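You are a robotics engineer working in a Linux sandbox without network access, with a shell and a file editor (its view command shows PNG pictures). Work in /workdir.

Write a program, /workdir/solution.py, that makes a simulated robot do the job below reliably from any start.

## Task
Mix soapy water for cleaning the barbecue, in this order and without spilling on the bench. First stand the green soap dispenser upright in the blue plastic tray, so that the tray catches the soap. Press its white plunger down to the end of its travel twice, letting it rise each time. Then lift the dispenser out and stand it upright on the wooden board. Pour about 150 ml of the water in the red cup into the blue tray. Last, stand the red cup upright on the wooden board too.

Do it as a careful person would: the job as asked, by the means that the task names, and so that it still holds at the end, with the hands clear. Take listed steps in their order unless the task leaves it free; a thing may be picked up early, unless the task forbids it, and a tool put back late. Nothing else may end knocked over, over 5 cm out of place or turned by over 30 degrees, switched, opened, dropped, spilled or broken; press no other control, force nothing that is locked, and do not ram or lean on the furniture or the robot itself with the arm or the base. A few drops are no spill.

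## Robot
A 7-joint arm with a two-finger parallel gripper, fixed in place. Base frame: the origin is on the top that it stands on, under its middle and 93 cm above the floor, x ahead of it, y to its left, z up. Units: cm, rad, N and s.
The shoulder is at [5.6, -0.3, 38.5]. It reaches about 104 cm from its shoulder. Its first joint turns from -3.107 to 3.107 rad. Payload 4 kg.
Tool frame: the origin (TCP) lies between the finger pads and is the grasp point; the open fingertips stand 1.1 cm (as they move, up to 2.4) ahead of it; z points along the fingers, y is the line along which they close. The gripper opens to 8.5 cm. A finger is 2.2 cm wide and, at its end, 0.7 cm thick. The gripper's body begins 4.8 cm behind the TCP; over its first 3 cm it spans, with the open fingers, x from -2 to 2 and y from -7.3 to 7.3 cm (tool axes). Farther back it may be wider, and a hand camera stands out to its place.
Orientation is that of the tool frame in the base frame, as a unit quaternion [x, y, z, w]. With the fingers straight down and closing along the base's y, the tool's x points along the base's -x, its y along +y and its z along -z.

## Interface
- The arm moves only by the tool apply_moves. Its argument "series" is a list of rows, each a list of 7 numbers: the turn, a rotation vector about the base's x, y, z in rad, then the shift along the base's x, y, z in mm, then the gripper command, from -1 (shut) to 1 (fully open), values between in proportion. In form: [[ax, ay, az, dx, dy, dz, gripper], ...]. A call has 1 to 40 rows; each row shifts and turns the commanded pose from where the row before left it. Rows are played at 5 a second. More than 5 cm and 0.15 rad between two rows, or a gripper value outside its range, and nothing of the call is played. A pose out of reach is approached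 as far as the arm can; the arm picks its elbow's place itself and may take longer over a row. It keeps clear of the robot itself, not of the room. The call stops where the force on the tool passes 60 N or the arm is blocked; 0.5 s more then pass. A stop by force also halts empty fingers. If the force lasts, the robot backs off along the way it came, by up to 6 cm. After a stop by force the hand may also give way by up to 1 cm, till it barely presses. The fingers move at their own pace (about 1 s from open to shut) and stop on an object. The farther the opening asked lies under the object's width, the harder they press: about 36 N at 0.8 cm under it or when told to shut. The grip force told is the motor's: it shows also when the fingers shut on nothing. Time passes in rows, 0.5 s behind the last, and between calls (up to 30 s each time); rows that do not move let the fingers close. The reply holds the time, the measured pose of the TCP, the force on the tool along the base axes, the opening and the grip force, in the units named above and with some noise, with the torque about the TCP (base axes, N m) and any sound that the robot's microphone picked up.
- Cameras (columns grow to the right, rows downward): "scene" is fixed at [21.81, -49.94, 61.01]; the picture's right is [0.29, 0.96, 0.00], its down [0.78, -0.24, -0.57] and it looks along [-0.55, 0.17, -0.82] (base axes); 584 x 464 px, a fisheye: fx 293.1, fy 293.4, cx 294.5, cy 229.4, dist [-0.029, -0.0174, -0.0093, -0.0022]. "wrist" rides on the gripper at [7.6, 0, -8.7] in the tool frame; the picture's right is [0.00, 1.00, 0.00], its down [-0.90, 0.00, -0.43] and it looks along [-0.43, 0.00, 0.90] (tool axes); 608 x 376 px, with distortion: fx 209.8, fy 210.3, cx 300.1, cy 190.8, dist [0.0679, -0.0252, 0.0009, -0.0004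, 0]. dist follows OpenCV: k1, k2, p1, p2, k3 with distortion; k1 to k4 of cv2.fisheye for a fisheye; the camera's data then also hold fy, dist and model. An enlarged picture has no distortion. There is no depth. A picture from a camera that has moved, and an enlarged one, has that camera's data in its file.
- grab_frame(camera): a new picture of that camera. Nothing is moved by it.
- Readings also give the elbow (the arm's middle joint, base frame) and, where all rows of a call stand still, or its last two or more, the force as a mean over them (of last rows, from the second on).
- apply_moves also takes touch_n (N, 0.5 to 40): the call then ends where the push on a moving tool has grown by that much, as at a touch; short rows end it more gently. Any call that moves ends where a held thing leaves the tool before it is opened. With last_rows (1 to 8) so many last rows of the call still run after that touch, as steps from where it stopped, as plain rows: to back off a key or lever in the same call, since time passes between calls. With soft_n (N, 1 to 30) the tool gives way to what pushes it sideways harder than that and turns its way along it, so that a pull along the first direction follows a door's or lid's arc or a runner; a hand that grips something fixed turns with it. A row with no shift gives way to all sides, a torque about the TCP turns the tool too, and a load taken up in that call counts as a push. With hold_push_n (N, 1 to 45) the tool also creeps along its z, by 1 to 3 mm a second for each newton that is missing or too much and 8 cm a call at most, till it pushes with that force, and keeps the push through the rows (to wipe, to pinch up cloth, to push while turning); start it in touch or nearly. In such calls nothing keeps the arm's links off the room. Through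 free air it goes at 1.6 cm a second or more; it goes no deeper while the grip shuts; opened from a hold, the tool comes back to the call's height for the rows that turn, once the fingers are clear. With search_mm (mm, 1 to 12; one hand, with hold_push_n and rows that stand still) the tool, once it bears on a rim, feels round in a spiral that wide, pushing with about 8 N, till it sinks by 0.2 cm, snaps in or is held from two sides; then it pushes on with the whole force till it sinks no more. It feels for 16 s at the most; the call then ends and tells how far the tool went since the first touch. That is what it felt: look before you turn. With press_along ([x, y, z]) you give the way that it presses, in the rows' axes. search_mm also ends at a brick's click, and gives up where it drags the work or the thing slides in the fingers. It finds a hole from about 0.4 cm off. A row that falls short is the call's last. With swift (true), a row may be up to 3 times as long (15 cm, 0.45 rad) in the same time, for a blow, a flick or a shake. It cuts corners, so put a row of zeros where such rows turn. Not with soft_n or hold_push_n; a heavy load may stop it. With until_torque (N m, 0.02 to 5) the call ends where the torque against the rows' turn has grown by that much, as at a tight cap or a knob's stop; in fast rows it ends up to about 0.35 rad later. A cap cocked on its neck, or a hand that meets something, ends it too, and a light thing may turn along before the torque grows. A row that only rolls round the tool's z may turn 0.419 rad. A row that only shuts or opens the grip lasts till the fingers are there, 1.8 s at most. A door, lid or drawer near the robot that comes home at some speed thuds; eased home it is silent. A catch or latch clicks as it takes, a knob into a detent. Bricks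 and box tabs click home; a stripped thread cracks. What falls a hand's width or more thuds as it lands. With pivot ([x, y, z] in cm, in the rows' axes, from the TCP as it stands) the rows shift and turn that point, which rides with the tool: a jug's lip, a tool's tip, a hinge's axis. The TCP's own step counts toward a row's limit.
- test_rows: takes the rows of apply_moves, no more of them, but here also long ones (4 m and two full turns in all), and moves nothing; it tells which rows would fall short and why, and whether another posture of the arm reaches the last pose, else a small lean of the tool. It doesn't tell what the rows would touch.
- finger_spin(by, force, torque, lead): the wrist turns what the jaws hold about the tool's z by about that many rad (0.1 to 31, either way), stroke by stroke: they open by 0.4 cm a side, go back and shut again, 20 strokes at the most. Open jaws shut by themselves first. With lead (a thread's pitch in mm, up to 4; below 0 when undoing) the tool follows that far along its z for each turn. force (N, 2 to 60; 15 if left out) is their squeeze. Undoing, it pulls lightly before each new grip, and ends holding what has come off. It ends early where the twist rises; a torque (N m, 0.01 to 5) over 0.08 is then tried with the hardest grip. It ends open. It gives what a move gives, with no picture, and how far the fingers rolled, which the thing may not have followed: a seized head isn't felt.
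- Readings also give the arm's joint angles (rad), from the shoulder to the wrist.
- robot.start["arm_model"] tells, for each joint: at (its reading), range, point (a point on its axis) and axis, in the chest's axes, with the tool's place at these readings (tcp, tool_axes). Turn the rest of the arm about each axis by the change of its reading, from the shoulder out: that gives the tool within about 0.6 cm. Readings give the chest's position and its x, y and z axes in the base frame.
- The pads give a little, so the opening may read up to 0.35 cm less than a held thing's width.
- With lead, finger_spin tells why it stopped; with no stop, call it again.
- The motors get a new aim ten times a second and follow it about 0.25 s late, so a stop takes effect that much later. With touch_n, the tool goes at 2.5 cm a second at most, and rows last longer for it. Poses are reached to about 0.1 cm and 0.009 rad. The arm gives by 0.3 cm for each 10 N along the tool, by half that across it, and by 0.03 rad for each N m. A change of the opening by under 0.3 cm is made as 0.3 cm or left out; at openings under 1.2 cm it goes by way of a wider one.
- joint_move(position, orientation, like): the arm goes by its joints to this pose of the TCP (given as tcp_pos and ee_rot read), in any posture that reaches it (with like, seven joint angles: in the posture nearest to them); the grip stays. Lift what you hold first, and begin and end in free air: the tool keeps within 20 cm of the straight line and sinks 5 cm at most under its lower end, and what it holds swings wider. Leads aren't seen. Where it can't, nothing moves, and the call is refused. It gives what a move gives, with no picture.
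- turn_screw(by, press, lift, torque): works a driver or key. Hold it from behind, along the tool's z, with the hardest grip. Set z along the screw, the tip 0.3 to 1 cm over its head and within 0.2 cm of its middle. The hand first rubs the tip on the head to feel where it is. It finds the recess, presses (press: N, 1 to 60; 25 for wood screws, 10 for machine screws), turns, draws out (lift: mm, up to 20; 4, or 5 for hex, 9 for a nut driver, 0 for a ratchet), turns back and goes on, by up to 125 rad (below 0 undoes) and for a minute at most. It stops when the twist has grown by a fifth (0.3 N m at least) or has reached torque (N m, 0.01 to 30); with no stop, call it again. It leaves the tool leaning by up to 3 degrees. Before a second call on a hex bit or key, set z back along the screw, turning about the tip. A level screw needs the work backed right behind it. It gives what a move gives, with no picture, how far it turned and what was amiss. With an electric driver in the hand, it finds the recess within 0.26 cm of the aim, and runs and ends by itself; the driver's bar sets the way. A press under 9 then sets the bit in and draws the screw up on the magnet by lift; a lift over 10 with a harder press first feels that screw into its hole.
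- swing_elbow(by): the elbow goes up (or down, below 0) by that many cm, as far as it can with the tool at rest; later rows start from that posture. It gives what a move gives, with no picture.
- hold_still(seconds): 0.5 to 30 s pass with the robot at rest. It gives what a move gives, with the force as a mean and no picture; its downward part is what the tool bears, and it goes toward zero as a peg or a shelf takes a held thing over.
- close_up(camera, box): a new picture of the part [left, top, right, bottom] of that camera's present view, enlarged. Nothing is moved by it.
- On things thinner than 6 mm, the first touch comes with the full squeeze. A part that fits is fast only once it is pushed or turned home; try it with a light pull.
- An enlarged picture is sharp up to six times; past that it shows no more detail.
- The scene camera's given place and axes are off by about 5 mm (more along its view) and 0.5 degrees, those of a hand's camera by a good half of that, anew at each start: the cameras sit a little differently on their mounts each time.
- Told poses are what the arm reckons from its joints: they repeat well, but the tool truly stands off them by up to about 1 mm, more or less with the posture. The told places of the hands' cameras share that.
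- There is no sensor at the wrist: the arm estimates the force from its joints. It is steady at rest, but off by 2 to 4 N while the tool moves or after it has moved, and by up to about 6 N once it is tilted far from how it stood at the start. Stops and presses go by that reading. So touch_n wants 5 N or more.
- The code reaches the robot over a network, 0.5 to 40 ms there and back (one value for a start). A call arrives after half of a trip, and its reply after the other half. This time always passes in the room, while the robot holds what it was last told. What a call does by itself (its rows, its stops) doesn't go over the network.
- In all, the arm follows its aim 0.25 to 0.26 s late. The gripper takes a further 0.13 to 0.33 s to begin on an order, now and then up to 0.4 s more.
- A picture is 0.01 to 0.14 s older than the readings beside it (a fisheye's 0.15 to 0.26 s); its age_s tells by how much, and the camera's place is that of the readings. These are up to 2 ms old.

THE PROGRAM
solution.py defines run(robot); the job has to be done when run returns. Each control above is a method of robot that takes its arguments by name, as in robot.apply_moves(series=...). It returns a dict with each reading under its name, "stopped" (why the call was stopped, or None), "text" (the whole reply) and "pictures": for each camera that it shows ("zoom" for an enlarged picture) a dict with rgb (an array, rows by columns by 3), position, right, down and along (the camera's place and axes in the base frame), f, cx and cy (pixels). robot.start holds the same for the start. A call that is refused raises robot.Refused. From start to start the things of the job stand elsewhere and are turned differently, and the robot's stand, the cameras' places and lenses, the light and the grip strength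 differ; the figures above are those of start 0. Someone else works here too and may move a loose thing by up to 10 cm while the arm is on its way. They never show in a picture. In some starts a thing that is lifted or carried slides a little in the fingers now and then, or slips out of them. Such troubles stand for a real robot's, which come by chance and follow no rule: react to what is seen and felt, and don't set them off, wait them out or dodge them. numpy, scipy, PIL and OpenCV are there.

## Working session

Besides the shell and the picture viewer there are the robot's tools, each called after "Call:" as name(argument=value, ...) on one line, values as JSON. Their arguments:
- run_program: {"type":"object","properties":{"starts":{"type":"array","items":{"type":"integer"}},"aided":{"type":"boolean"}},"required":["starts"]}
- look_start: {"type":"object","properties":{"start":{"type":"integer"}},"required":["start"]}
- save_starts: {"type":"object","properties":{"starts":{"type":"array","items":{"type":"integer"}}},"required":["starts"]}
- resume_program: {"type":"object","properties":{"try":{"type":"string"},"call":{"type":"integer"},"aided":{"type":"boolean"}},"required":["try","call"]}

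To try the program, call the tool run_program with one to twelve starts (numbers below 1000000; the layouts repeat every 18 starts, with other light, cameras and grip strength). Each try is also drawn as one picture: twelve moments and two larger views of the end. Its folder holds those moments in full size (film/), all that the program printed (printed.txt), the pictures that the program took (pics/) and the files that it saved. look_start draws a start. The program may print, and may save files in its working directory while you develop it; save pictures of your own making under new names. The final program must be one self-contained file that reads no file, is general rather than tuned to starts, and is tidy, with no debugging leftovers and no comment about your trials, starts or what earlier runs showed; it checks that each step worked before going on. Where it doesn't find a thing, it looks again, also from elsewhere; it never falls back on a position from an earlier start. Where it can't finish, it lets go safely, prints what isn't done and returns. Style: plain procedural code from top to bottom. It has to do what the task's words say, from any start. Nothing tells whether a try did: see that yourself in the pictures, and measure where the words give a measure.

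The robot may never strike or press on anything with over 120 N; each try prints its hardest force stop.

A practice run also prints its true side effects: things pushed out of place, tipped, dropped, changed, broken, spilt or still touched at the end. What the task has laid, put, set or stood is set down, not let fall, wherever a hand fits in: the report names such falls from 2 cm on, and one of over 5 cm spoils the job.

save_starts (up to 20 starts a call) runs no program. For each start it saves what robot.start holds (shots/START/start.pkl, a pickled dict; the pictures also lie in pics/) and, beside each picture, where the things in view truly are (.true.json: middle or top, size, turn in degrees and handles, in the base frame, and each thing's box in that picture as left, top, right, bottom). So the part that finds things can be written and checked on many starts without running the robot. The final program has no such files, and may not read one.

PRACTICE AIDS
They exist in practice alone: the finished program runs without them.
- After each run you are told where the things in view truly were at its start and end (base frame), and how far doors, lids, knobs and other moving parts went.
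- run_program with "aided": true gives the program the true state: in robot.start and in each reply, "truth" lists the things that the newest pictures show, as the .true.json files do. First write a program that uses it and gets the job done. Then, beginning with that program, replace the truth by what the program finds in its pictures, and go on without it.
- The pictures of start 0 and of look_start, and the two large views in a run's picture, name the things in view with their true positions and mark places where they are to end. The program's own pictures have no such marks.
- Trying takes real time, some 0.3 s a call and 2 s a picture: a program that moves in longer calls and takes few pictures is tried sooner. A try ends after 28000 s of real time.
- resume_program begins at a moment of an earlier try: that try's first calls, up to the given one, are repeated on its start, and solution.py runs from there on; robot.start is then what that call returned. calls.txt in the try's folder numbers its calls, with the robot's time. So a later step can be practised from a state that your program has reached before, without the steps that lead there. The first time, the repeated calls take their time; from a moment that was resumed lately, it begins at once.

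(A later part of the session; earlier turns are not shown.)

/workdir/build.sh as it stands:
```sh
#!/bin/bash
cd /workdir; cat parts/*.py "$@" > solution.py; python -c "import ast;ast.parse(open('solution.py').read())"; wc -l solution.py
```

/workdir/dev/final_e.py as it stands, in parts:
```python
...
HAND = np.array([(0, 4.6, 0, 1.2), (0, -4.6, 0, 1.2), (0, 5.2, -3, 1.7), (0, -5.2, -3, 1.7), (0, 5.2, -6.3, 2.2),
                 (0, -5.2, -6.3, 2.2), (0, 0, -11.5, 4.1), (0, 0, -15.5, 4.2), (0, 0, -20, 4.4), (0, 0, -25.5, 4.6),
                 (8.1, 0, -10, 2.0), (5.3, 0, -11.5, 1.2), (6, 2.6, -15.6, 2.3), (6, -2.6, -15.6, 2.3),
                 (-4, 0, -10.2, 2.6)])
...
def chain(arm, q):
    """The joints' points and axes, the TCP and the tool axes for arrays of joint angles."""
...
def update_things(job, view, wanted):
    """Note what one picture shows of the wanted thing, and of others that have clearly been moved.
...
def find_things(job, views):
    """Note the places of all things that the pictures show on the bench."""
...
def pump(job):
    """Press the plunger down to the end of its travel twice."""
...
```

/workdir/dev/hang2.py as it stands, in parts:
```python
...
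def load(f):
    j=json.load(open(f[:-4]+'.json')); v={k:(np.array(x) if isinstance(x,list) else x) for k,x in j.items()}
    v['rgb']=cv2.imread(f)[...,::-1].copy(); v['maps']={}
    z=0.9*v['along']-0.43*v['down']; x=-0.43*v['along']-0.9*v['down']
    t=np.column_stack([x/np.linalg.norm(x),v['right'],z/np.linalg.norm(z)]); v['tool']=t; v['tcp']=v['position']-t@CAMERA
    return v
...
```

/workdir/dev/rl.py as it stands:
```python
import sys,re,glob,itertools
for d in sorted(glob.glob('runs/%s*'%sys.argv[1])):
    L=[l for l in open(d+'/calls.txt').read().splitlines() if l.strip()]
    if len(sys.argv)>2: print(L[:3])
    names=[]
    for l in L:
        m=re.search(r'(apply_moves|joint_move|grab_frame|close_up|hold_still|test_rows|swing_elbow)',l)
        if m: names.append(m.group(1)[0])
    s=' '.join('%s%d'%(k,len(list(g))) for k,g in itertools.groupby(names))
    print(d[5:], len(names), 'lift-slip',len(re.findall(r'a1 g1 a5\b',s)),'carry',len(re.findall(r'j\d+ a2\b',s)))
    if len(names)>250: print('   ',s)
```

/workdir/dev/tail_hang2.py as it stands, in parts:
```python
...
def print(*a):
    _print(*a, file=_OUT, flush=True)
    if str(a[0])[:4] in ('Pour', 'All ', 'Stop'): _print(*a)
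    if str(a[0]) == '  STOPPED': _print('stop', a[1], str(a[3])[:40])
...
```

Call:
run_program(starts=[1092,1093,1094,1095,1096,1097,1098,1099,1100,1101,1102,1103])

```text
start 1092: the program ran to its end; ended at 361 s after 236 calls; force stops 0; side effects: none; picture: runs/060_start1092/film.png
truly, at the start (base frame, cm): dish soap dispenser middle [98.8, 14.6, 6.6], turned 11.0 degrees; blue plastic tray middle [68.8, 10.6, 2.8], turned -91.0 degrees; dish soap pump middle [99.0, 13.4, 16.5], slid to -0.0 (shut 0.0, open 1.3); wooden board middle [34.0, -3.0, 1.1], turned 56.0 degrees; plastic cup middle [104.2, -9.8, 5.0], turned -20.0 degrees
truly, at the end (base frame, cm): dish soap dispenser middle [27.9, -11.8, 8.8], turned -87.0 degrees; blue plastic tray middle [68.9, 10.6, 2.8], turned -92.0 degrees; dish soap pump middle [26.6, -11.9, 18.7], slid to -0.0 (shut 0.0, open 1.3); wooden board middle [34.0, -3.0, 1.1], turned 56.0 degrees; plastic cup middle [37.3, 1.5, 7.2], turned -80.0 degrees
truly, parts that move: dish soap pump slides from 0 (shut) to 13 (open) mm: -0 at the start, -0 to 13 on the way, -0 at the end
Poured about 155 of 196 ml.
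All steps are done.

start 1093: the program ran to its end; ended at 341 s after 217 calls; force stops 0; side effects: none; picture: runs/060_start1093/film.png
truly, at the start (base frame, cm): dish soap dispenser middle [95.8, 15.3, 6.6], turned 31.0 degrees; blue plastic tray middle [76.9, 3.9, 2.8], turned 127.0 degrees; dish soap pump middle [96.4, 14.2, 16.5], slid to -0.0 (shut 0.0, open 1.3); wooden board middle [31.0, -1.1, 1.1], turned 108.0 degrees; plastic cup middle [99.4, -7.2, 5.0], turned 27.0 degrees
truly, at the end (base frame, cm): dish soap dispenser middle [34.4, -11.9, 8.8], turned -34.0 degrees; blue plastic tray middle [77.0, 3.9, 2.8], turned 127.0 degrees; dish soap pump middle [33.7, -12.9, 18.7], slid to -0.0 (shut 0.0, open 1.3); wooden board middle [31.0, -1.1, 1.1], turned 108.0 degrees; plastic cup middle [28.3, 8.9, 7.2], turned -164.0 degrees
truly, parts that move: dish soap pump slides from 0 (shut) to 13 (open) mm: -0 at the start, -0 to 13 on the way, -0 at the end; top bench drawer slides from 0 (shut) to 330 (open) mm: 0 at the start, 0 to 0 on the way, 0 at the end
Poured about 161 of 205 ml.
All steps are done.

start 1094: the program ran to its end; ended at 353 s after 233 calls; force stops 0; side effects: none; picture: runs/060_start1094/film.png
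truly, at the start (base frame, cm): dish soap dispenser middle [20.2, 34.2, 6.6], turned -167.0 degrees; blue plastic tray middle [28.9, 13.7, 2.8], turned -175.0 degrees; dish soap pump middle [19.9, 35.4, 16.5], slid to -0.0 (shut 0.0, open 1.3); wooden board middle [3.2, -36.3, 1.1], turned 111.0 degrees; plastic cup middle [18.5, 45.7, 5.0], turned 62.0 degrees
truly, at the end (base frame, cm): dish soap dispenser middle [6.6, -46.6, 8.8], turned 27.0 degrees; blue plastic tray middle [28.8, 13.7, 2.8], turned -175.0 degrees; dish soap pump middle [7.1, -47.7, 18.7], slid to -0.0 (shut 0.0, open 1.3); wooden board middle [3.2, -36.3, 1.1], turned 111.0 degrees; plastic cup middle [1.6, -31.2, 7.2], turned -128.0 degrees
truly, parts that move: dish soap pump slides from 0 (shut) to 13 (open) mm: -0 at the start, -0 to 13 on the way, -0 at the end; left grill knob turns from 0 (shut) to 180 (open) degrees: 0 at the start, 0 to 0 on the way, 0 at the end
Poured about 149 of 201 ml.
All steps are done.

start 1095: the program ran to its end; ended at 352 s after 230 calls; force stops 0; side effects: none; picture: runs/060_start1095/film.png
truly, at the start (base frame, cm): dish soap dispenser middle [58.3, 44.3, 6.6], turned 2.0 degrees; blue plastic tray middle [35.0, 43.9, 2.8], turned -141.0 degrees; dish soap pump middle [58.4, 43.1, 16.5], slid to -0.0 (shut 0.0, open 1.3); wooden board middle [35.5, 7.9, 1.1], turned -139.0 degrees; plastic cup middle [63.5, 55.7, 5.0], turned 73.0 degrees
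truly, at the end (base frame, cm): dish soap dispenser middle [30.6, 3.7, 8.8], turned -51.0 degrees; blue plastic tray middle [35.0, 43.9, 2.8], turned -142.0 degrees; dish soap pump middle [29.7, 2.9, 18.7], slid to -0.0 (shut 0.0, open 1.3); wooden board middle [35.5, 7.9, 1.1], turned -139.0 degrees; plastic cup middle [44.2, 15.2, 7.2], turned 3.0 degrees
truly, parts that move: dish soap pump slides from 0 (shut) to 13 (open) mm: -0 at the start, -0 to 13 on the way, -0 at the end
Poured about 150 of 197 ml.
All steps are done.

start 1096: the program ran to its end; ended at 301 s after 201 calls; force stops 0; side effects: none; picture: runs/060_start1096/film.png
truly, at the start (base frame, cm): dish soap dispenser middle [46.2, -18.0, 6.6], turned -17.0 degrees; blue plastic tray middle [49.9, -41.8, 2.8], turned 126.0 degrees; dish soap pump middle [45.8, -19.2, 16.5], slid to -0.0 (shut 0.0, open 1.3); wooden board middle [76.9, -69.3, 1.1], turned 161.0 degrees; plastic cup middle [25.7, -21.3, 5.0], turned -45.0 degrees; washing-up liquid middle [23.3, 12.0, 11.3], turned 45.0 degrees
truly, at the end (base frame, cm): dish soap dispenser middle [73.8, -62.4, 8.8], turned 82.0 degrees; blue plastic tray middle [49.9, -41.8, 2.8], turned 126.0 degrees; dish soap pump middle [75.0, -62.5, 18.7], slid to -0.0 (shut 0.0, open 1.3); wooden board middle [76.9, -69.3, 1.1], turned 161.0 degrees; plastic cup middle [65.0, -70.9, 7.2], turned -165.0 degrees
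truly, parts that move: dish soap pump slides from 0 (shut) to 13 (open) mm: -0 at the start, -0 to 13 on the way, -0 at the end
Poured about 153 of 204 ml.
All steps are done.

start 1097: the program ran to its end; ended at 321 s after 206 calls; force stops 0; side effects: none; picture: runs/060_start1097/film.png
truly, at the start (base frame, cm): dish soap dispenser middle [90.1, 2.2, 6.6], turned 119.0 degrees; blue plastic tray middle [55.3, 10.4, 2.8], turned -179.0 degrees; dish soap pump middle [91.2, 2.8, 16.5], slid to -0.0 (shut 0.0, open 1.3); wooden board middle [27.8, -10.5, 1.1], turned -80.0 degrees; plastic cup middle [95.5, -13.7, 5.0], turned 130.0 degrees
truly, at the end (base frame, cm): dish soap dispenser middle [25.8, 0.0, 8.8], turned 141.0 degrees; blue plastic tray middle [55.3, 10.4, 2.8], turned -179.0 degrees; dish soap pump middle [26.6, 1.0, 18.7], slid to -0.0 (shut 0.0, open 1.3); wooden board middle [27.8, -10.5, 1.1], turned -80.0 degrees; plastic cup middle [28.7, -15.9, 7.2], turned -12.0 degrees
truly, parts that move: dish soap pump slides from 0 (shut) to 13 (open) mm: -0 at the start, -0 to 13 on the way, -0 at the end
Poured about 144 of 202 ml.
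All steps are done.

start 1098: the program ran to its end; ended at 396 s after 278 calls; force stops 0; side effects: beaker tipped; spilled 198 ml or g; something was spilt; picture: runs/060_start1098/film.png
truly, at the start (base frame, cm): dish soap dispenser middle [5.4, 32.6, 6.6], turned -31.0 degrees; blue plastic tray middle [25.7, -12.6, 2.8], turned -171.0 degrees; dish soap pump middle [4.8, 31.5, 16.5], slid to -0.0 (shut 0.0, open 1.3); wooden board middle [18.2, -54.5, 1.1], turned -151.0 degrees; plastic cup middle [16.7, 28.0, 5.0], turned 10.0 degrees
truly, at the end (base frame, cm): dish soap dispenser middle [27.3, -49.0, 8.8], turned -167.0 degrees; blue plastic tray middle [25.7, -12.6, 2.8], turned -171.0 degrees; dish soap pump middle [27.0, -47.8, 18.7], slid to -0.0 (shut 0.0, open 1.3); wooden board middle [18.2, -54.5, 1.1], turned -151.0 degrees; plastic cup middle [21.0, 27.0, 3.2], turned 84.0 degrees; washing-up liquid middle [25.0, 49.2, 11.3], turned 0.0 degrees
truly, parts that move: dish soap pump slides from 0 (shut) to 13 (open) mm: -0 at the start, -0 to 13 on the way, -0 at the end; top bench drawer slides from 0 (shut) to 330 (open) mm: 0 at the start, 0 to 0 on the way, 0 at the end
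Stopped: could not measure out the water. Not done: pour the water into the tray; stand the cup on the board.

start 1099: the program ran to its end; ended at 332 s after 219 calls; force stops 0; side effects: none; picture: runs/060_start1099/film.png
truly, at the start (base frame, cm): dish soap dispenser middle [21.1, 31.6, 6.6], turned 127.0 degrees; blue plastic tray middle [25.2, 53.4, 2.8], turned -124.0 degrees; dish soap pump middle [22.1, 32.4, 16.5], slid to -0.0 (shut 0.0, open 1.3); wooden board middle [64.8, 69.2, 1.1], turned 18.0 degrees; plastic cup middle [5.1, 36.8, 5.0], turned 118.0 degrees
truly, at the end (base frame, cm): dish soap dispenser middle [53.4, 71.0, 8.8], turned -168.0 degrees; blue plastic tray middle [25.2, 53.4, 2.8], turned -124.0 degrees; dish soap pump middle [53.1, 72.2, 18.7], slid to -0.0 (shut 0.0, open 1.3); wooden board middle [64.8, 69.2, 1.1], turned 18.0 degrees; plastic cup middle [66.6, 62.6, 7.2], turned -6.0 degrees
truly, parts that move: dish soap pump slides from 0 (shut) to 13 (open) mm: -0 at the start, -0 to 13 on the way, -0 at the end; top bench drawer slides from 0 (shut) to 330 (open) mm: 0 at the start, 0 to 0 on the way, 0 at the end
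Poured about 148 of 201 ml.
All steps are done.

start 1100: the program ran to its end; ended at 318 s after 207 calls; force stops 0; side effects: none; picture: runs/060_start1100/film.png
truly, at the start (base frame, cm): dish soap dispenser middle [28.8, -34.6, 6.6], turned -128.0 degrees; blue plastic tray middle [49.1, -39.0, 2.8], turned 62.0 degrees; dish soap pump middle [27.8, -33.8, 16.5], slid to -0.0 (shut 0.0, open 1.3); wooden board middle [72.8, -65.4, 1.1], turned -51.0 degrees; plastic cup middle [27.2, -13.0, 5.0], turned 14.0 degrees
truly, at the end (base frame, cm): dish soap dispenser middle [68.6, -69.1, 8.8], turned 13.0 degrees; blue plastic tray middle [49.2, -39.0, 2.8], turned 62.0 degrees; dish soap pump middle [68.9, -70.3, 18.7], slid to -0.0 (shut 0.0, open 1.3); wooden board middle [72.8, -65.4, 1.1], turned -51.0 degrees; plastic cup middle [70.2, -53.3, 7.2], turned -119.0 degrees
truly, parts that move: dish soap pump slides from 0 (shut) to 13 (open) mm: -0 at the start, -0 to 13 on the way, -0 at the end; top bench drawer slides from 0 (shut) to 330 (open) mm: 0 at the start, 0 to 0 on the way, 0 at the end
Poured about 160 of 205 ml.
All steps are done.

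start 1101: the program ran to its end; ended at 315 s after 212 calls; force stops 0; side effects: none; picture: runs/060_start1101/film.png
truly, at the start (base frame, cm): dish soap dispenser middle [32.7, 12.1, 6.6], turned 105.0 degrees; blue plastic tray middle [58.2, 8.8, 2.8], turned -153.0 degrees; dish soap pump middle [33.9, 12.4, 16.5], slid to -0.0 (shut 0.0, open 1.3); wooden board middle [102.3, 8.3, 1.1], turned -78.0 degrees; plastic cup middle [15.0, 31.7, 5.0], turned -56.0 degrees
truly, at the end (base frame, cm): dish soap dispenser middle [95.5, 17.7, 8.8], turned 136.0 degrees; blue plastic tray middle [58.2, 8.8, 2.8], turned -153.0 degrees; dish soap pump middle [96.4, 18.5, 18.7], slid to -0.0 (shut 0.0, open 1.3); wooden board middle [102.3, 8.3, 1.1], turned -78.0 degrees; plastic cup middle [98.1, 1.9, 7.2], turned 140.0 degrees
truly, parts that move: dish soap pump slides from 0 (shut) to 13 (open) mm: -0 at the start, -0 to 13 on the way, -0 at the end; top bench drawer slides from 0 (shut) to 330 (open) mm: 0 at the start, 0 to 0 on the way, 0 at the end
Poured about 156 of 200 ml.
All steps are done.

start 1102: the program ran to its end; ended at 300 s after 189 calls; force stops 0; side effects: none; picture: runs/060_start1102/film.png
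truly, at the start (base frame, cm): dish soap dispenser middle [24.2, 18.8, 6.6], turned -44.0 degrees; blue plastic tray middle [28.1, 53.3, 2.8], turned -38.0 degrees; dish soap pump middle [23.3, 17.9, 16.5], slid to -0.0 (shut 0.0, open 1.3); wooden board middle [57.6, 72.7, 1.1], turned -88.0 degrees; plastic cup middle [20.0, 40.0, 5.0], turned -8.0 degrees
truly, at the end (base frame, cm): dish soap dispenser middle [57.9, 62.4, 8.8], turned 61.0 degrees; blue plastic tray middle [28.1, 53.4, 2.8], turned -38.0 degrees; dish soap pump middle [59.0, 61.8, 18.7], slid to -0.0 (shut 0.0, open 1.3); wooden board middle [57.6, 72.7, 1.1], turned -88.0 degrees; plastic cup middle [51.9, 78.1, 7.2], turned -106.0 degrees
truly, parts that move: dish soap pump slides from 0 (shut) to 13 (open) mm: -0 at the start, -0 to 13 on the way, -0 at the end
Poured about 151 of 204 ml.
All steps are done.

start 1103: the program ran to its end; ended at 280 s after 181 calls; force stops 0; side effects: none; picture: runs/060_start1103/film.png
truly, at the start (base frame, cm): dish soap dispenser middle [46.4, 30.5, 6.6], turned -164.0 degrees; blue plastic tray middle [25.5, 46.9, 2.8], turned 128.0 degrees; dish soap pump middle [46.0, 31.7, 16.5], slid to -0.0 (shut 0.0, open 1.3); wooden board middle [54.4, 69.1, 1.1], turned 94.0 degrees; plastic cup middle [4.9, 45.9, 5.0], turned 33.0 degrees
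truly, at the end (base frame, cm): dish soap dispenser middle [55.6, 58.1, 8.8], turned 129.0 degrees; blue plastic tray middle [25.5, 46.9, 2.8], turned 128.0 degrees; dish soap pump middle [56.5, 58.9, 18.7], slid to -0.0 (shut 0.0, open 1.3); wooden board middle [54.4, 69.1, 1.1], turned 94.0 degrees; plastic cup middle [48.7, 74.1, 7.2], turned -84.0 degrees
truly, parts that move: dish soap pump slides from 0 (shut) to 13 (open) mm: -0 at the start, -0 to 13 on the way, -0 at the end
Poured about 153 of 205 ml.
All steps are done.
```

View /workdir/runs/060_start1098/film.png

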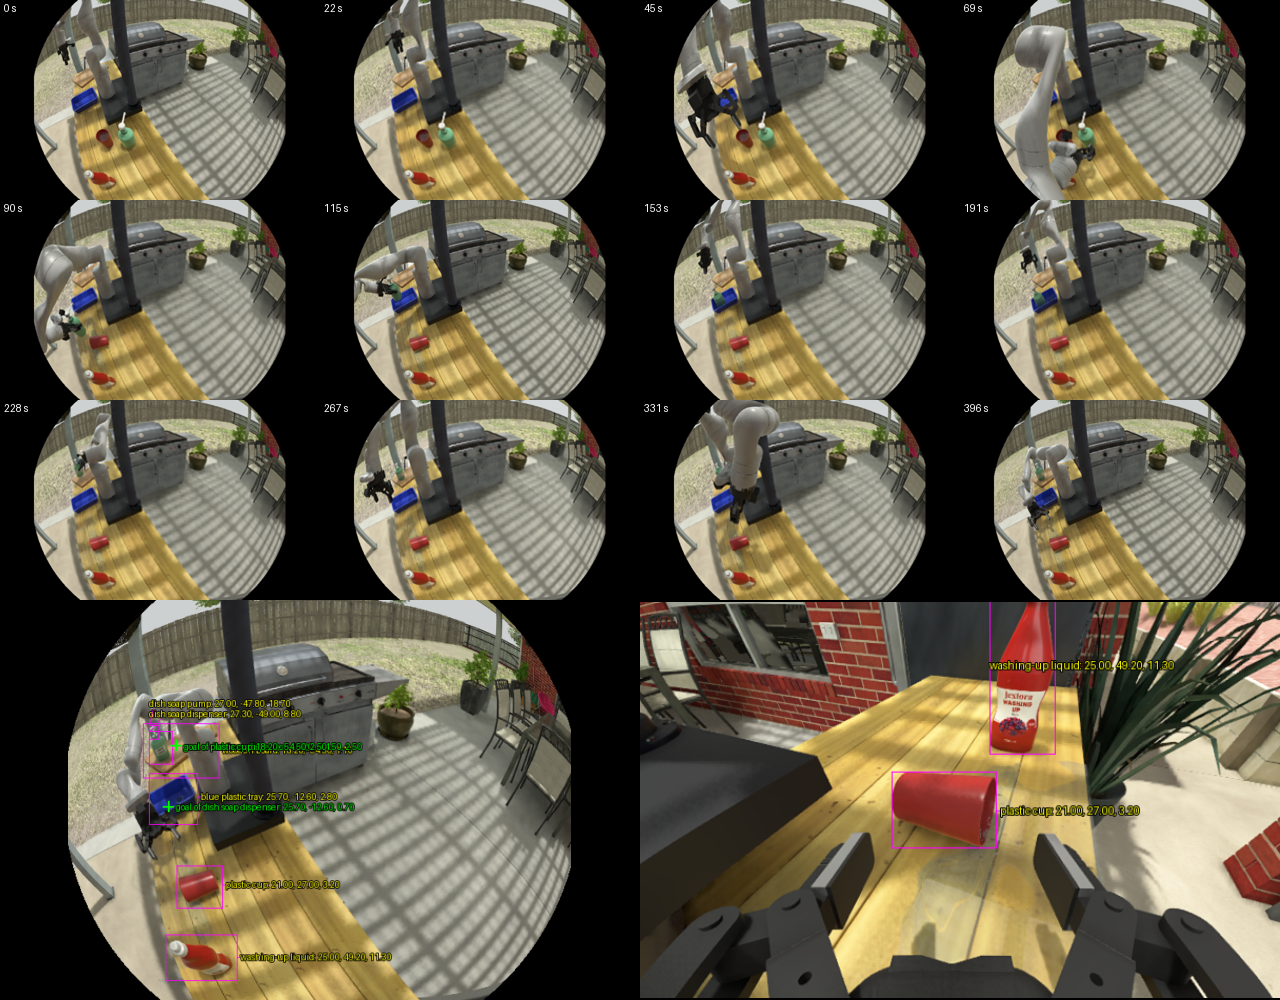

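```bash
cd /workdir && ls runs/060_start1098 && ls runs/060_start1098/pics | grep png | tr '\n' ' ' | cut -c1-1500; echo; sed -n 1,3p runs/060_start1098/calls.txt | cut -c1-200; cat dev/sheet.py | head -30; python dev/rl.py 060
```

```text
calls.txt
film
film.png
pics
printed.txt
solution.py
000_scene.png 000_wrist.png 007_wrist.png 016_wrist.png 024_wrist.png 036_wrist.png 040_wrist.png 045_wrist.png 056_wrist.png 058_wrist.png 063_wrist.png 064_scene.png 065_wrist.png 075_wrist.png 079_wrist.png 080_wrist.png 093_scene.png 094_wrist.png 100_wrist.png 115_wrist.png 118_wrist.png 144_wrist.png 149_wrist.png 151_wrist.png 156_wrist.png 157_scene.png 158_wrist.png 168_wrist.png 170_wrist.png 171_wrist.png 180_scene.png 181_wrist.png 190_wrist.png 193_wrist.png 213_wrist.png 222_wrist.png 224_wrist.png 226_wrist.png 231_wrist.png 233_wrist.png 237_wrist.png 239_wrist.png 241_wrist.png 246_wrist.png 248_wrist.png 251_wrist.png 257_wrist.png 260_wrist.png 262_wrist.png 264_wrist.png 270_wrist.png 272_wrist.png 291_wrist.png 304_wrist.png 306_wrist.png 314_wrist.png 316_wrist.png 

1 2.1 s joint_move
2 3.3 s joint_move
3 5.3 s joint_move
import os,cv2,json,sys,numpy as np
run,a,b=sys.argv[1],float(sys.argv[2]),float(sys.argv[3])
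d=f'/workdir/runs/{run}'
calls=[l.split() for l in open(d+'/calls.txt')]
g=[(int(c[0]),float(c[1])) for c in calls if c[3] in('grab_frame','close_up')]
fs=sorted(f for f in os.listdir(d+'/pics') if f.endswith('.png') and not f.startswith('000'))
ims=[]
for (n,t),f in zip(g,fs):
    if a<=t<=b:
        im=cv2.resize(cv2.imread(d+'/pics/'+f),(400,260)); cv2.putText(im,f'{n} {t:.0f}s {f[:3]}',(4,18),0,0.6,(0,0,255),2); ims.append(im)
ims=ims[:20]
while len(ims)%4: ims.append(0*ims[0])
cv2.imwrite('/workdir/dev/sheet.png',np.vstack([np.hstack(ims[i:i+4]) for i in range(0,len(ims),4)]))
060_start1092 236 lift-slip 0 carry 0
060_start1093 217 lift-slip 0 carry 0
060_start1094 230 lift-slip 1 carry 0
060_start1095 229 lift-slip 0 carry 0
060_start1096 201 lift-slip 0 carry 0
060_start1097 206 lift-slip 0 carry 0
060_start1098 276 lift-slip 0 carry 0
    j5 g1 j5 g1 j5 g1 j9 g1 j2 g1 j3 g1 j7 g1 a1 g1 a3 g3 j7 g1 j2 g2 j10 g2 a4 g1 a2 j9 g1 j2 g1 a2 h1 a6 h1 a1 h1 a5 h1 a2 j1 g1 j3 g1 a1 g1 a3 g3 j8 g1 h1 g2 j7 g2 a5 j2 g1 j2 g1 j16 g1 j7 g1 h1 g1 j1 g1 a2 j2 g1 h1 g1 j2 g1 h1 g1 a1 g1 a2 j2 g1 h1 g1 j2 g1 a2 j2 g1 j2 g1 h1 g1 a1 g1 a2 j2 g1 h1 g1 j17 g1 a2 j9 g1 h1 g1 j6 g1 h1 g1 a2
060_start1099 219 lift-slip 0 carry 0
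060_start1100 207 lift-slip 0 carry 0
060_start1101 212 lift-slip 0 carry 0
060_start1102 189 lift-slip 0 carry 0
060_start1103 181 lift-slip 0 carry 0
```

```bash
cd /workdir && python dev/sheet.py 060_start1098 0 100 && sed -n 30,62p runs/060_start1098/calls.txt | tr '\n' ';'; ls runs/060_start1098/film; python - <<'E'
import json,numpy as np
for n in (45,56,58,63,65,75,79,80):
    j=json.load(open(f'/workdir/runs/060_start1098/pics/{n:03d}_wrist.json')); print(n,np.round(j['position'],1),np.round(j['along'],2))
E
```

```text
30 46.4 s joint_move;31 46.4 s grab_frame;32 52.2 s joint_move;33 54.1 s joint_move;34 55.0 s joint_move;35 55.0 s grab_frame;36 57.4 s joint_move;37 59.1 s joint_move;38 61.1 s joint_move;39 62.9 s joint_move;40 64.7 s joint_move;41 66.7 s joint_move;42 68.7 s joint_move;43 68.7 s grab_frame;44 71.5 s apply_moves;45 71.5 s grab_frame;46 75.1 s apply_moves;47 77.0 s apply_moves;48 78.7 s apply_moves;49 78.7 s grab_frame;50 78.8 s grab_frame;51 78.9 s grab_frame;52 85.0 s joint_move;53 86.4 s joint_move;54 87.7 s joint_move;55 89.0 s joint_move;56 90.4 s joint_move;57 91.7 s joint_move;58 93.1 s joint_move;59 93.1 s grab_frame;60 96.2 s joint_move;61 97.8 s joint_move;62 97.8 s grab_frame;00_0s.png
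01_22s.png
02_45s.png
03_69s.png
04_90s.png
05_115s.png
06_153s.png
07_191s.png
08_228s.png
09_267s.png
10_331s.png
11_396s.png
45 [ 3.2 33.5 43.2] [ 0.25 -0.09 -0.96]
56 [10.5 41.6 27.6] [-0.19 -0.33 -0.93]
58 [ 8.7 38.3 24.2] [-0.2  -0.33 -0.92]
63 [ 6.1 33.7 25. ] [-0.19 -0.33 -0.92]
65 [ 6.1 33.7 24.9] [-0.19 -0.33 -0.92]
75 [25.2  7.1 25.5] [-0.25 -0.29 -0.92]
79 [24.4 22.  25.4] [-0.25 -0.29 -0.92]
80 [24.5 22.1 25.4] [-0.25 -0.29 -0.92]
```

View /workdir/dev/sheet.png

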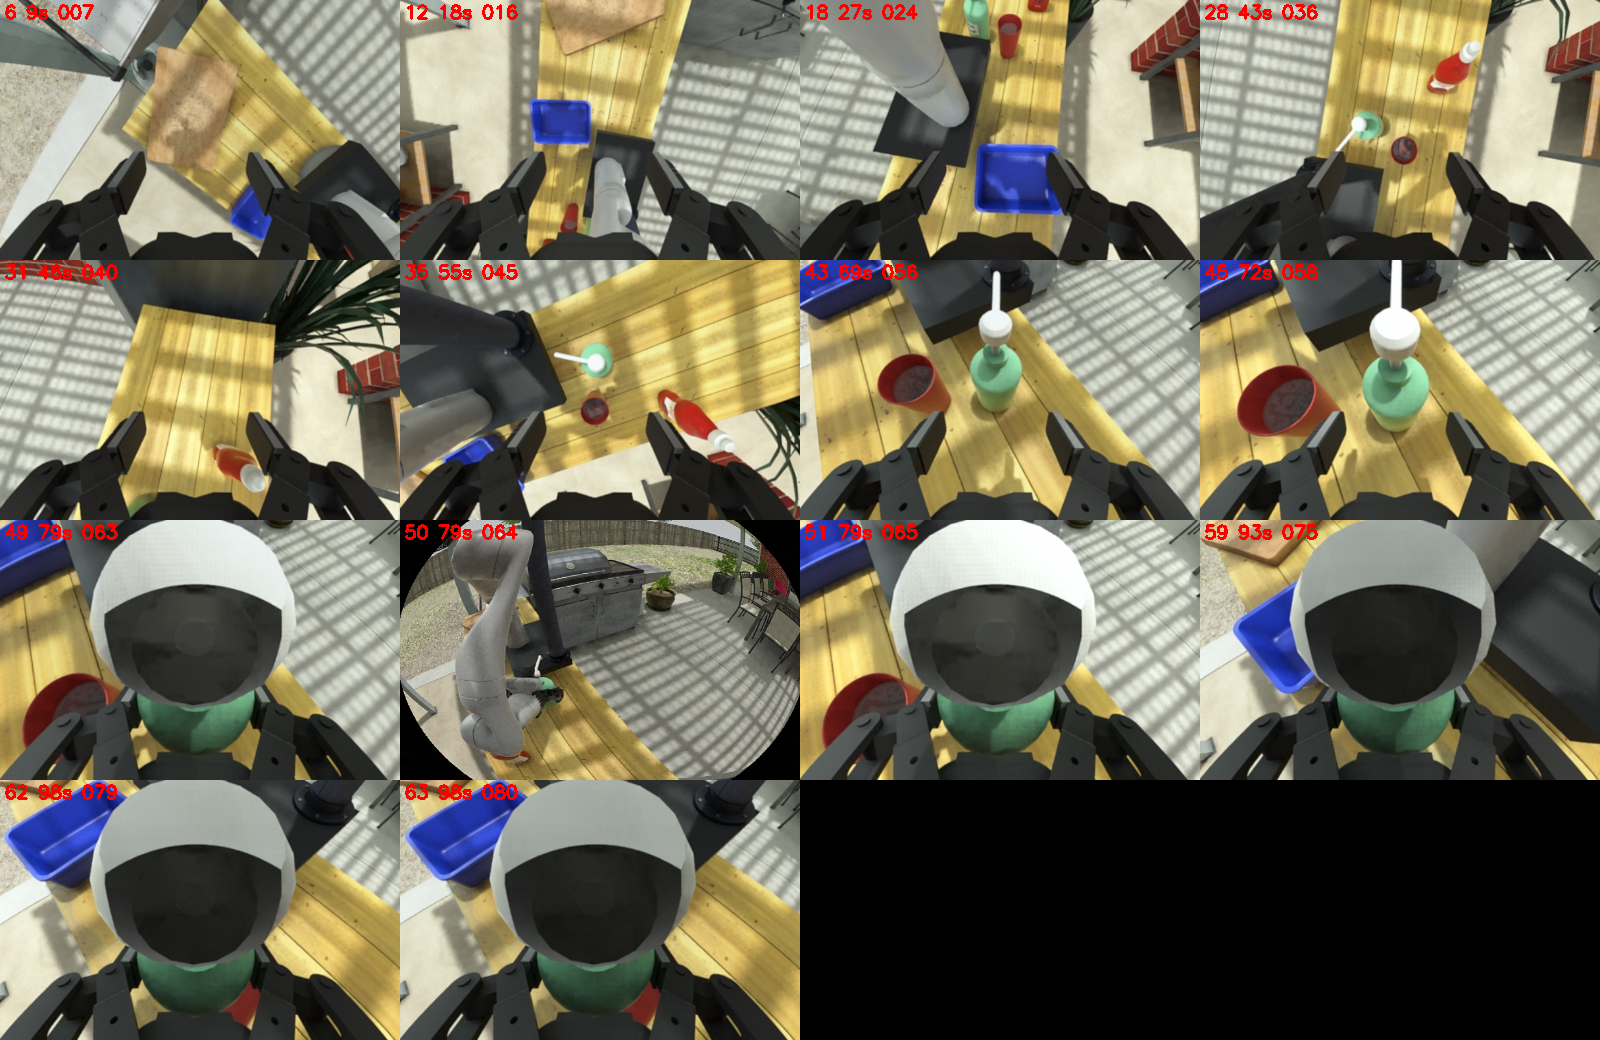

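```bash
cd /workdir && python - <<'E'
s=open('dev/tail.py').read()
s=s.replace('#EXTRA','''def pump(job): raise RuntimeError('dev stop')
_rp=run_path
def run_path(job,path):
    if job['held']:
        print('   path things',{k:v.round(1).tolist() for k,v in job['things'].items()}); print('   tcp',chain(job['arm'],path)[2][::3].round(1).tolist())
    return _rp(job,path)
''')
open('dev/tail_first.py','w').write(s)
E
./build.sh dev/tail_first.py
```

```text
1639 solution.py
```

Call:
run_program(starts=[1098])

```text
start 1098: the program ran to its end; ended at 151 s after 103 calls; force stops 0; side effects: none; picture: runs/061_start1098/film.png
truly, at the start (base frame, cm): dish soap dispenser middle [5.4, 32.6, 6.6], turned -31.0 degrees; blue plastic tray middle [25.7, -12.6, 2.8], turned -171.0 degrees; dish soap pump middle [4.8, 31.5, 16.5], slid to -0.0 (shut 0.0, open 1.3); wooden board middle [18.2, -54.5, 1.1], turned -151.0 degrees; plastic cup middle [16.7, 28.0, 5.0], turned 10.0 degrees
truly, at the end (base frame, cm): dish soap dispenser middle [28.7, -11.7, 7.0], turned -68.0 degrees; blue plastic tray middle [25.7, -12.6, 2.8], turned -171.0 degrees; dish soap pump middle [27.6, -12.2, 16.9], slid to -0.0 (shut 0.0, open 1.3); wooden board middle [18.2, -54.5, 1.1], turned -151.0 degrees; plastic cup middle [16.7, 28.0, 5.0], turned 10.0 degrees
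truly, parts that move: dish soap pump slides from 0 (shut) to 13 (open) mm: -0 at the start, -0 to -0 on the way, -0 at the end
Stopped: dev stop. Not done: press its plunger twice; stand the dispenser on the board; pour the water into the tray; stand the cup on the board.
```

```bash
cd /workdir && cut -c1-330 runs/061_start1098/debug.txt | sed -n 6,34p; cat dev/fake.py | head -40; sed -n 1,12p runs/061_start1098/calls.txt | tr '\n' ';'; ls runs/061_start1098/pics | grep png | tr '\n' ' '
```

```text
[ 16  21.4s] travel [] -> {'cost': 1.32} tcp [ 13.96 -20.15  47.22] w 8.52 q [-2.17 -0.47 -0.53  1.92 -0.25  1.46  0.1 ] 0.3s
[ 22  31.2s] travel [] -> {'cost': 1.47} tcp [ 20.15 -12.03  32.2 ] w 8.52 q [-1.89  0.71 -1.27  2.    0.16  1.43  2.2 ] 0.1s
[ 35  51.6s] travel [] -> {'cost': 1.55} tcp [14.26 29.89 36.86] w 8.52 q [ 0.47 -0.19 -0.43  2.24 -0.55  0.85  1.16] 0.3s
[ 38  55.0s] travel [] -> {'cost': 1.09} tcp [15.9  54.   32.13] w 8.52 q [ 1.19  0.35 -0.01  1.99 -1.11  0.38  1.52] 0.0s
      spout 240 clarity 1.08
[ 39  55.0s] find benc@(12.0,12.0) unkn@(12.0,12.0) tray@(25.3,-12.8) boar@(18.2,-55.3) disp@(4.9,32.8) cup@(16.4,28.4) bott@(24.8,49.2) 2.9s
[ 39  55.0s] scene tray None
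[ 39  55.0s] scene board None
[ 42  63.3s] travel [] -> {'cost': 0.69} tcp [ 8.78 31.45 33.37] w 8.52 q [ 1.27  0.09 -0.04  2.03 -0.2   1.01  1.59] 0.1s
[ 43  63.3s] look disp@(5.2,32.7) q0.94 s1.00 m0.3 
      spout 240 clarity 1.31
[ 51  77.9s] travel [] -> {'dip': 0.73, 'turn': 0.0, 'heading': 4.19, 'cost': 6.97} tcp [ 9.81 40.67 16.07] w 8.52 q [ 1.52  1.16  0.45  1.14  2.65 -1.79  0.02] 0.0s
[ 52  77.9s] look disp@(5.2,32.2) q0.95 s1.00 m0.4 
[ 54  80.7s] look disp@(5.3,32.5) q0.84 s1.00 m0.2 
[ 56  86.1s] close_in ['dispenser'] -> True tcp [ 5.51 32.77  8.09] w 7.52 q [ 1.6   1.18  0.41  1.49  2.6  -1.45  0.12] 0.2s
[ 58  87.8s] load grip 7.5 foot z 6.0
[ 58  87.8s] lift [] -> True tcp [ 5.54 32.82 13.52] w 7.52 q [ 1.61  1.06  0.43  1.52  2.64 -1.52  0.09] 0.1s
[ 58  87.8s] take ['dispenser'] -> True tcp [ 5.54 32.82 13.52] w 7.52 q [ 1.61  1.06  0.43  1.52  2.64 -1.52  0.09] 0.7s
[ 59  87.8s] scene tray None
[ 60  87.8s] load grip 7.6 foot z 5.9
[ 60  87.8s] route [ 1.22  1.11  0.91  2.02 -0.43  1.18 -2.25] cost 8.36 0.9s
[ 60  87.8s] route [ 1.39  1.42  1.32  2.02  2.45 -1.44  1.29] cost 6.41 1.0s
[ 60  87.8s] route [ 1.51  0.95  0.45  1.93  0.38  0.89 -2.51] cost 7.52 1.0s
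[ 60  87.8s] route [-1.08  1.04  0.45  1.57  2.31 -1.5  -0.16] cost 13.10 0.9s
   path things {'bench': [12.0, 12.0, 0.0, 1.6], 'tray': [25.3, -12.8, 0.0, 0.2], 'board': [18.2, -55.3, 0.0, 0.5], 'cup': [16.4, 28.4, 0.0, 0.0], 'bottle': [24.8, 49.2, 0.0, 2.9]}
   tcp [[5.6, 32.8, 13.5], [0.2, 37.2, 19.9], [2.9, 34.3, 23.5], [11.2, 29.6, 23.1], [20.4, 25.4, 19.6], [25.1, 18.8, 15.4], [26.6, 12.1, 12.7], [30.3, 7.8, 12.1], [33.6, 4.9, 13.0], [34.4, 4.0, 14.0], [30.5, 5.4, 14.2]]
[ 71 106.3s] travel [] -> {'cost': 3.45} tcp [24.32  6.19 13.99] w 7.52 q [ 1.37  1.35  1.25  2.02  2.48 -1.39  1.23] 4.0s
[ 72 106.3s] look tray@(25.3,-12.8) q0.53 s1.00 UNSEEN 
[ 72 106.3s] route [ 1.4   1.18  0.91  1.67  2.59 -1.55  0.65] cost 0.89 0.9s
"""Kinematic stand-in: tests the planner alone."""
import lib, cam
from lib import *
TH=pickle.load(open('TH.pkl','rb')); B=pickle.load(open('BENCH.pkl','rb'))
class Fake:
    class Refused(Exception): pass
    def __init__(s,st): s.start=st; s.arm=arm_model(st); s.q=np.array(st['joint angles']); s.w=8.5; s.moved=0; s.rows=0
    def rep(s,stopped=None):
        _,_,p,R=chain(s.arm,s.q)
        return {'joint angles':s.q,'tcp_pos':p,'ee_rot':Rotation.from_matrix(R).as_quat(),'width':s.w,'wrist_force':[0,0,0],'stopped':stopped}
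    def joint_move(s,position,orientation,like): s.moved+=np.abs(like-s.q).max(); s.q=np.array(like); return s.rep()
    def hold_still(s,seconds): return s.rep()
    def apply_moves(s,series,**k):
        _,_,p,R=chain(s.arm,s.q)
        for r in series:
            p=p+np.array(r[3:6])/10; R=Rotation.from_rotvec(r[:3]).as_matrix()@R; s.q,ok=follow(s.arm,s.q,p,R,3)
        s.w=8.5 if series[-1][6]>.9 else 7.25
        return s.rep()
def trial(i,seed,verbose=False):
    st=cam.start(i); t=TH[i%18]; b=B[i%18]; rng=np.random.default_rng(seed)
    P=lambda n,d=0: np.array([*t[n]['centre'][:2],0,np.radians(t[n]['yaw']+d)])
    th={'bench':np.array([b[0],b[1],0,b[2]]),'board':P('wooden board'),'tray':P('blue plastic tray'),'dispenser':P('dish soap dispenser',-90),'cup':P('plastic cup')}
    if 'washing-up liquid' in t: th['bottle']=P('washing-up liquid')
    what=''
    if i%18==0: th['bottle']=np.array([25,49.2,0,0.])
    for n in ('dispenser','cup','bottle','tray'):
        if n in th: th[n][:2]+=rng.normal(0,.3,2)
    if seed:
        what=['dispenser','cup'][seed%2]
        for _ in range(100):
            p=th[what].copy(); p[:3]+=rng.uniform(6,10)*level(rng.uniform(0,6.3))
            g=[outside(*local(o,p[:3])[:2],*SHAPES[n][-1 if n in('tray','board') else 0][1:]) for n,o in th.items() if n not in(what,'bench')]
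            if min(g)>5.5 and outside(p[0],p[1]-4.5,11.5,17.5,1)>5.5 and outside(*local(th['bench'],p[:3])[:2],82,25,0)<-4.5 and np.hypot(p[0]-5.6,p[1])<99.5: th[what]=p; break
    r=Fake(st); job={'robot':r,'arm':r.arm,'things':th,'scene':{},'held':None,'grip':1,'dice':np.random.default_rng(0)}; noted(job,r.rep())
    notes=[]; grips=[]
    def inspect(job,name):
        return go_and_see(job,job['things'][name][:3]+0.7*SHAPES[name][-1][0]*UP,[34.,42.])
    def lower(job,foot,tool): glide(job,foot-tool@job['held']['foot'],tool); return True
    W=[200,50]
    lib.scene_shift=lambda *a:0.0; lib.stands_on=lambda job,name,support:inspect(job,name); lib.water_in_cup=lambda job,way:(W.pop(0),0.); lib.look_at_load=lambda job:99
1 2.2 s joint_move;2 3.4 s joint_move;3 5.4 s joint_move;4 7.4 s joint_move;5 9.2 s joint_move;6 9.2 s grab_frame;7 11.1 s joint_move;8 13.2 s joint_move;9 15.1 s joint_move;10 17.0 s joint_move;11 18.6 s joint_move;12 20.4 s joint_move;000_scene.png 000_wrist.png 007_wrist.png 020_wrist.png 028_wrist.png 044_wrist.png 048_wrist.png 053_wrist.png 065_wrist.png 067_wrist.png 072_wrist.png 073_scene.png 074_wrist.png 089_wrist.png 093_wrist.png 094_wrist.png 101_scene.png 102_wrist.png 108_wrist.png 126_wrist.png 
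```

```bash
cd /workdir && cat runs/060_start1098/pics/056_wrist.json | tr -d ' \n' | cut -c1-500; echo; cat > dev/re1098.py <<'E'
import sys,glob,pickle,json,numpy as np
exec(''.join(open(f).read() for f in sorted(glob.glob('/workdir/parts/*.py'))))
np.set_printoptions(precision=1,suppress=True,linewidth=200)
L=pickle.load(open('runs/061_start1098/log.pkl','rb')); V=L['views']
ref=V[1]['view']; C=lambda v:np.column_stack([v['right'],v['down'],v['along']])
rel=ref['tool'].T@C(ref); off=(ref['position']-ref['tcp'])@ref['tool']
def load(n,shift=np.zeros(3)):
    j=json.load(open(f'runs/060_start1098/pics/{n:03d}_wrist.json')); v=dict(ref)
    for k in('position','right','down','along'): v[k]=np.array(j[k])
    v['rgb']=cv2.imread(f'runs/060_start1098/pics/{n:03d}_wrist.png')[...,::-1].copy()
    v['tool']=C(v)@rel.T; v['tcp']=v['position']-v['tool']@off; v['position']=v['position']+v['tool']@shift; v['maps']={}
    c=v['tcp']+HAND[:,:3]@v['tool'].T; k=np.linalg.norm(c-v['position'],axis=1)>HAND[:,3]+1; v['balls']=c[k],HAND[k,3]
    return v
views=[dict(V[0]['view'],maps={}),dict(ref,maps={})]+[load(n) for n in(7,16,24,36,40)]
job={'things':{'bench':V[-1]['things']['bench']}}
find_things(job,views); print(job['things'])
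sh=V[-1]['shift']
for n in (45,56,58):
    v=load(n,sh); update_things(job,v,'dispenser'); print(n,v['tcp'],job['things'])
for n in (63,75,79): v=load(n); print(n,v['tcp'],v['tool'][:,2])
E
OMP_NUM_THREADS=1 python dev/re1098.py
```

```text
{"position":[10.54,41.65,27.6],"right":[-0.8648,0.502,0.0005],"down":[0.4644,0.8005,-0.3788],"along":[-0.1906,-0.3273,-0.9255],"f":209.8,"cx":300.1,"cy":190.8,"fy":210.3,"dist":[0.0679,-0.0252,0.0009,-0.0004,0],"model":"radial","age_s":0.04}

{'bench': array([12. , 12. ,  0. ,  1.6]), 'tray': array([ 25.3, -12.8,   0. ,   0.2]), 'board': array([ 17.8, -55.3,   0. ,   0.5]), 'dispenser': array([ 5. , 32.9,  0. ,  4.2]), 'cup': array([16.4, 28.4,  0. ,  0. ]), 'bottle': array([25. , 49.6,  0. , -0. ])}
45 [ 8.8 31.5 33.4] {'bench': array([12. , 12. ,  0. ,  1.6]), 'tray': array([ 25.3, -12.8,   0. ,   0.2]), 'board': array([ 17.8, -55.3,   0. ,   0.5]), 'dispenser': array([ 5.2, 32.7,  0. ,  4.2]), 'cup': array([16.4, 28.4,  0. ,  0. ]), 'bottle': array([25. , 49.6,  0. , -0. ])}
56 [ 9.9 40.6 16.2] {'bench': array([12. , 12. ,  0. ,  1.6]), 'tray': array([ 25.3, -12.8,   0. ,   0.2]), 'board': array([ 17.8, -55.3,   0. ,   0.5]), 'dispenser': array([ 5.2, 32.3,  0. ,  4.2]), 'cup': array([16.4, 28.4,  0. ,  0. ]), 'bottle': array([25. , 49.6,  0. , -0. ])}
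58 [ 7.9 37.2 12.8] {'bench': array([12. , 12. ,  0. ,  1.6]), 'tray': array([ 25.3, -12.8,   0. ,   0.2]), 'board': array([ 17.8, -55.3,   0. ,   0.5]), 'dispenser': array([ 5.3, 32.4,  0. ,  4.2]), 'cup': array([16.4, 28.4,  0. ,  0. ]), 'bottle': array([25. , 49.6,  0. , -0. ])}
63 [ 5.4 32.7 13.5] [-0.4 -0.6 -0.7]
75 [24.3  6.2 14.1] [-0.5 -0.6 -0.7]
79 [23.6 21.1 14. ] [-0.5 -0.6 -0.7]
```

```bash
cd /workdir && cat > solution.py <<'E'
def run(robot):
    s = robot.start
    print(s["tcp_pos"], s["joint angles"], s["wrist_force"], s["stopped"] if "stopped" in s else "")
E
```

```text
(no output)
```

Call:
resume_program(try="060_start1098", call=52)

```text
start 1098: the program ran to its end; ended at 85 s after 0 calls; force stops 0; side effects: soap bottle is still touched; picture: runs/062_start1098/film.png
truly, at the start (base frame, cm): dish soap dispenser middle [5.4, 32.6, 6.6], turned -31.0 degrees; blue plastic tray middle [25.7, -12.6, 2.8], turned -171.0 degrees; dish soap pump middle [4.8, 31.5, 16.5], slid to -0.0 (shut 0.0, open 1.3); wooden board middle [18.2, -54.5, 1.1], turned -151.0 degrees; plastic cup middle [16.7, 28.0, 5.0], turned 10.0 degrees
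truly, at the end (base frame, cm): dish soap dispenser middle [9.8, 30.9, 19.6], turned -65.0 degrees; blue plastic tray middle [25.7, -12.6, 2.8], turned -171.0 degrees; dish soap pump middle [8.7, 30.4, 29.5], slid to -0.0 (shut 0.0, open 1.3); wooden board middle [18.2, -54.5, 1.1], turned -151.0 degrees; plastic cup middle [16.7, 28.0, 5.0], turned 10.0 degrees; washing-up liquid middle [25.0, 49.2, 11.3], turned 0.0 degrees
truly, parts that move: dish soap pump slides from 0 (shut) to 13 (open) mm: -0 at the start, -0 to -0 on the way, -0 at the end
[9.95, 30.98, 21.11] [1.379, 0.855, 0.557, 1.763, 2.473, -1.552, -0.014] [-0.7, 1.4, -4.4] None
```

Call:
resume_program(try="060_start1098", call=53)

```text
start 1098: the program ran to its end; ended at 86 s after 0 calls; force stops 0; side effects: soap bottle is still touched; picture: runs/063_start1098/film.png
truly, at the start (base frame, cm): dish soap dispenser middle [5.4, 32.6, 6.6], turned -31.0 degrees; blue plastic tray middle [25.7, -12.6, 2.8], turned -171.0 degrees; dish soap pump middle [4.8, 31.5, 16.5], slid to -0.0 (shut 0.0, open 1.3); wooden board middle [18.2, -54.5, 1.1], turned -151.0 degrees; plastic cup middle [16.7, 28.0, 5.0], turned 10.0 degrees
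truly, at the end (base frame, cm): dish soap dispenser middle [16.8, 27.5, 18.5], turned -63.0 degrees; blue plastic tray middle [25.7, -12.6, 2.8], turned -171.0 degrees; dish soap pump middle [15.8, 27.0, 28.4], slid to -0.0 (shut 0.0, open 1.3); wooden board middle [18.2, -54.5, 1.1], turned -151.0 degrees; plastic cup middle [16.7, 28.0, 5.0], turned 10.0 degrees; washing-up liquid middle [25.0, 49.2, 11.3], turned 0.0 degrees
truly, parts that move: dish soap pump slides from 0 (shut) to 13 (open) mm: -0 at the start, -0 to -0 on the way, -0 at the end
[16.96, 27.55, 20.01] [1.306, 0.944, 0.691, 1.7, 2.534, -1.625, 0.185] [-0.8, 1.1, -3.9] None
```

Call:
resume_program(try="060_start1098", call=54)

```text
start 1098: the program ran to its end; ended at 87 s after 0 calls; force stops 0; side effects: soap bottle is still touched; picture: runs/064_start1098/film.png
truly, at the start (base frame, cm): dish soap dispenser middle [5.4, 32.6, 6.6], turned -31.0 degrees; blue plastic tray middle [25.7, -12.6, 2.8], turned -171.0 degrees; dish soap pump middle [4.8, 31.5, 16.5], slid to -0.0 (shut 0.0, open 1.3); wooden board middle [18.2, -54.5, 1.1], turned -151.0 degrees; plastic cup middle [16.7, 28.0, 5.0], turned 10.0 degrees
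truly, at the end (base frame, cm): dish soap dispenser middle [23.9, 24.8, 16.4], turned -55.0 degrees; blue plastic tray middle [25.7, -12.6, 2.8], turned -171.0 degrees; dish soap pump middle [23.0, 24.1, 26.3], slid to -0.0 (shut 0.0, open 1.3); wooden board middle [18.2, -54.5, 1.1], turned -151.0 degrees; plastic cup middle [17.4, 27.7, 5.3], turned 11.0 degrees; washing-up liquid middle [25.0, 49.2, 11.3], turned 0.0 degrees
truly, parts that move: dish soap pump slides from 0 (shut) to 13 (open) mm: -0 at the start, -0 to -0 on the way, -0 at the end
[24.08, 24.88, 17.87] [1.236, 1.066, 0.77, 1.564, 2.606, -1.67, 0.391] [-0.6, 0.6, 5.6] None
```

Call:
resume_program(try="060_start1098", call=55)

```text
start 1098: the program ran to its end; ended at 89 s after 0 calls; force stops 0; side effects: beaker tipped; spilled 198 ml or g; soap bottle is still touched; something was spilt; picture: runs/065_start1098/film.png
truly, at the start (base frame, cm): dish soap dispenser middle [5.4, 32.6, 6.6], turned -31.0 degrees; blue plastic tray middle [25.7, -12.6, 2.8], turned -171.0 degrees; dish soap pump middle [4.8, 31.5, 16.5], slid to -0.0 (shut 0.0, open 1.3); wooden board middle [18.2, -54.5, 1.1], turned -151.0 degrees; plastic cup middle [16.7, 28.0, 5.0], turned 10.0 degrees
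truly, at the end (base frame, cm): dish soap dispenser middle [31.4, 24.6, 12.9], turned -36.0 degrees; blue plastic tray middle [25.7, -12.6, 2.8], turned -171.0 degrees; dish soap pump middle [30.7, 23.8, 22.7], slid to -0.0 (shut 0.0, open 1.3); wooden board middle [18.2, -54.5, 1.1], turned -151.0 degrees; plastic cup middle [17.4, 26.6, 3.3], turned 63.0 degrees; washing-up liquid middle [25.0, 49.2, 11.3], turned 0.0 degrees
truly, parts that move: dish soap pump slides from 0 (shut) to 13 (open) mm: -0 at the start, -0 to -0 on the way, -0 at the end
[31.49, 24.74, 14.34] [1.211, 1.194, 0.747, 1.339, 2.747, -1.653, 0.541] [-0.9, 0.5, -3.8] None
```

```bash
cd /workdir && cp dev/final_e.py solution.py
```

```text
(no output)
```

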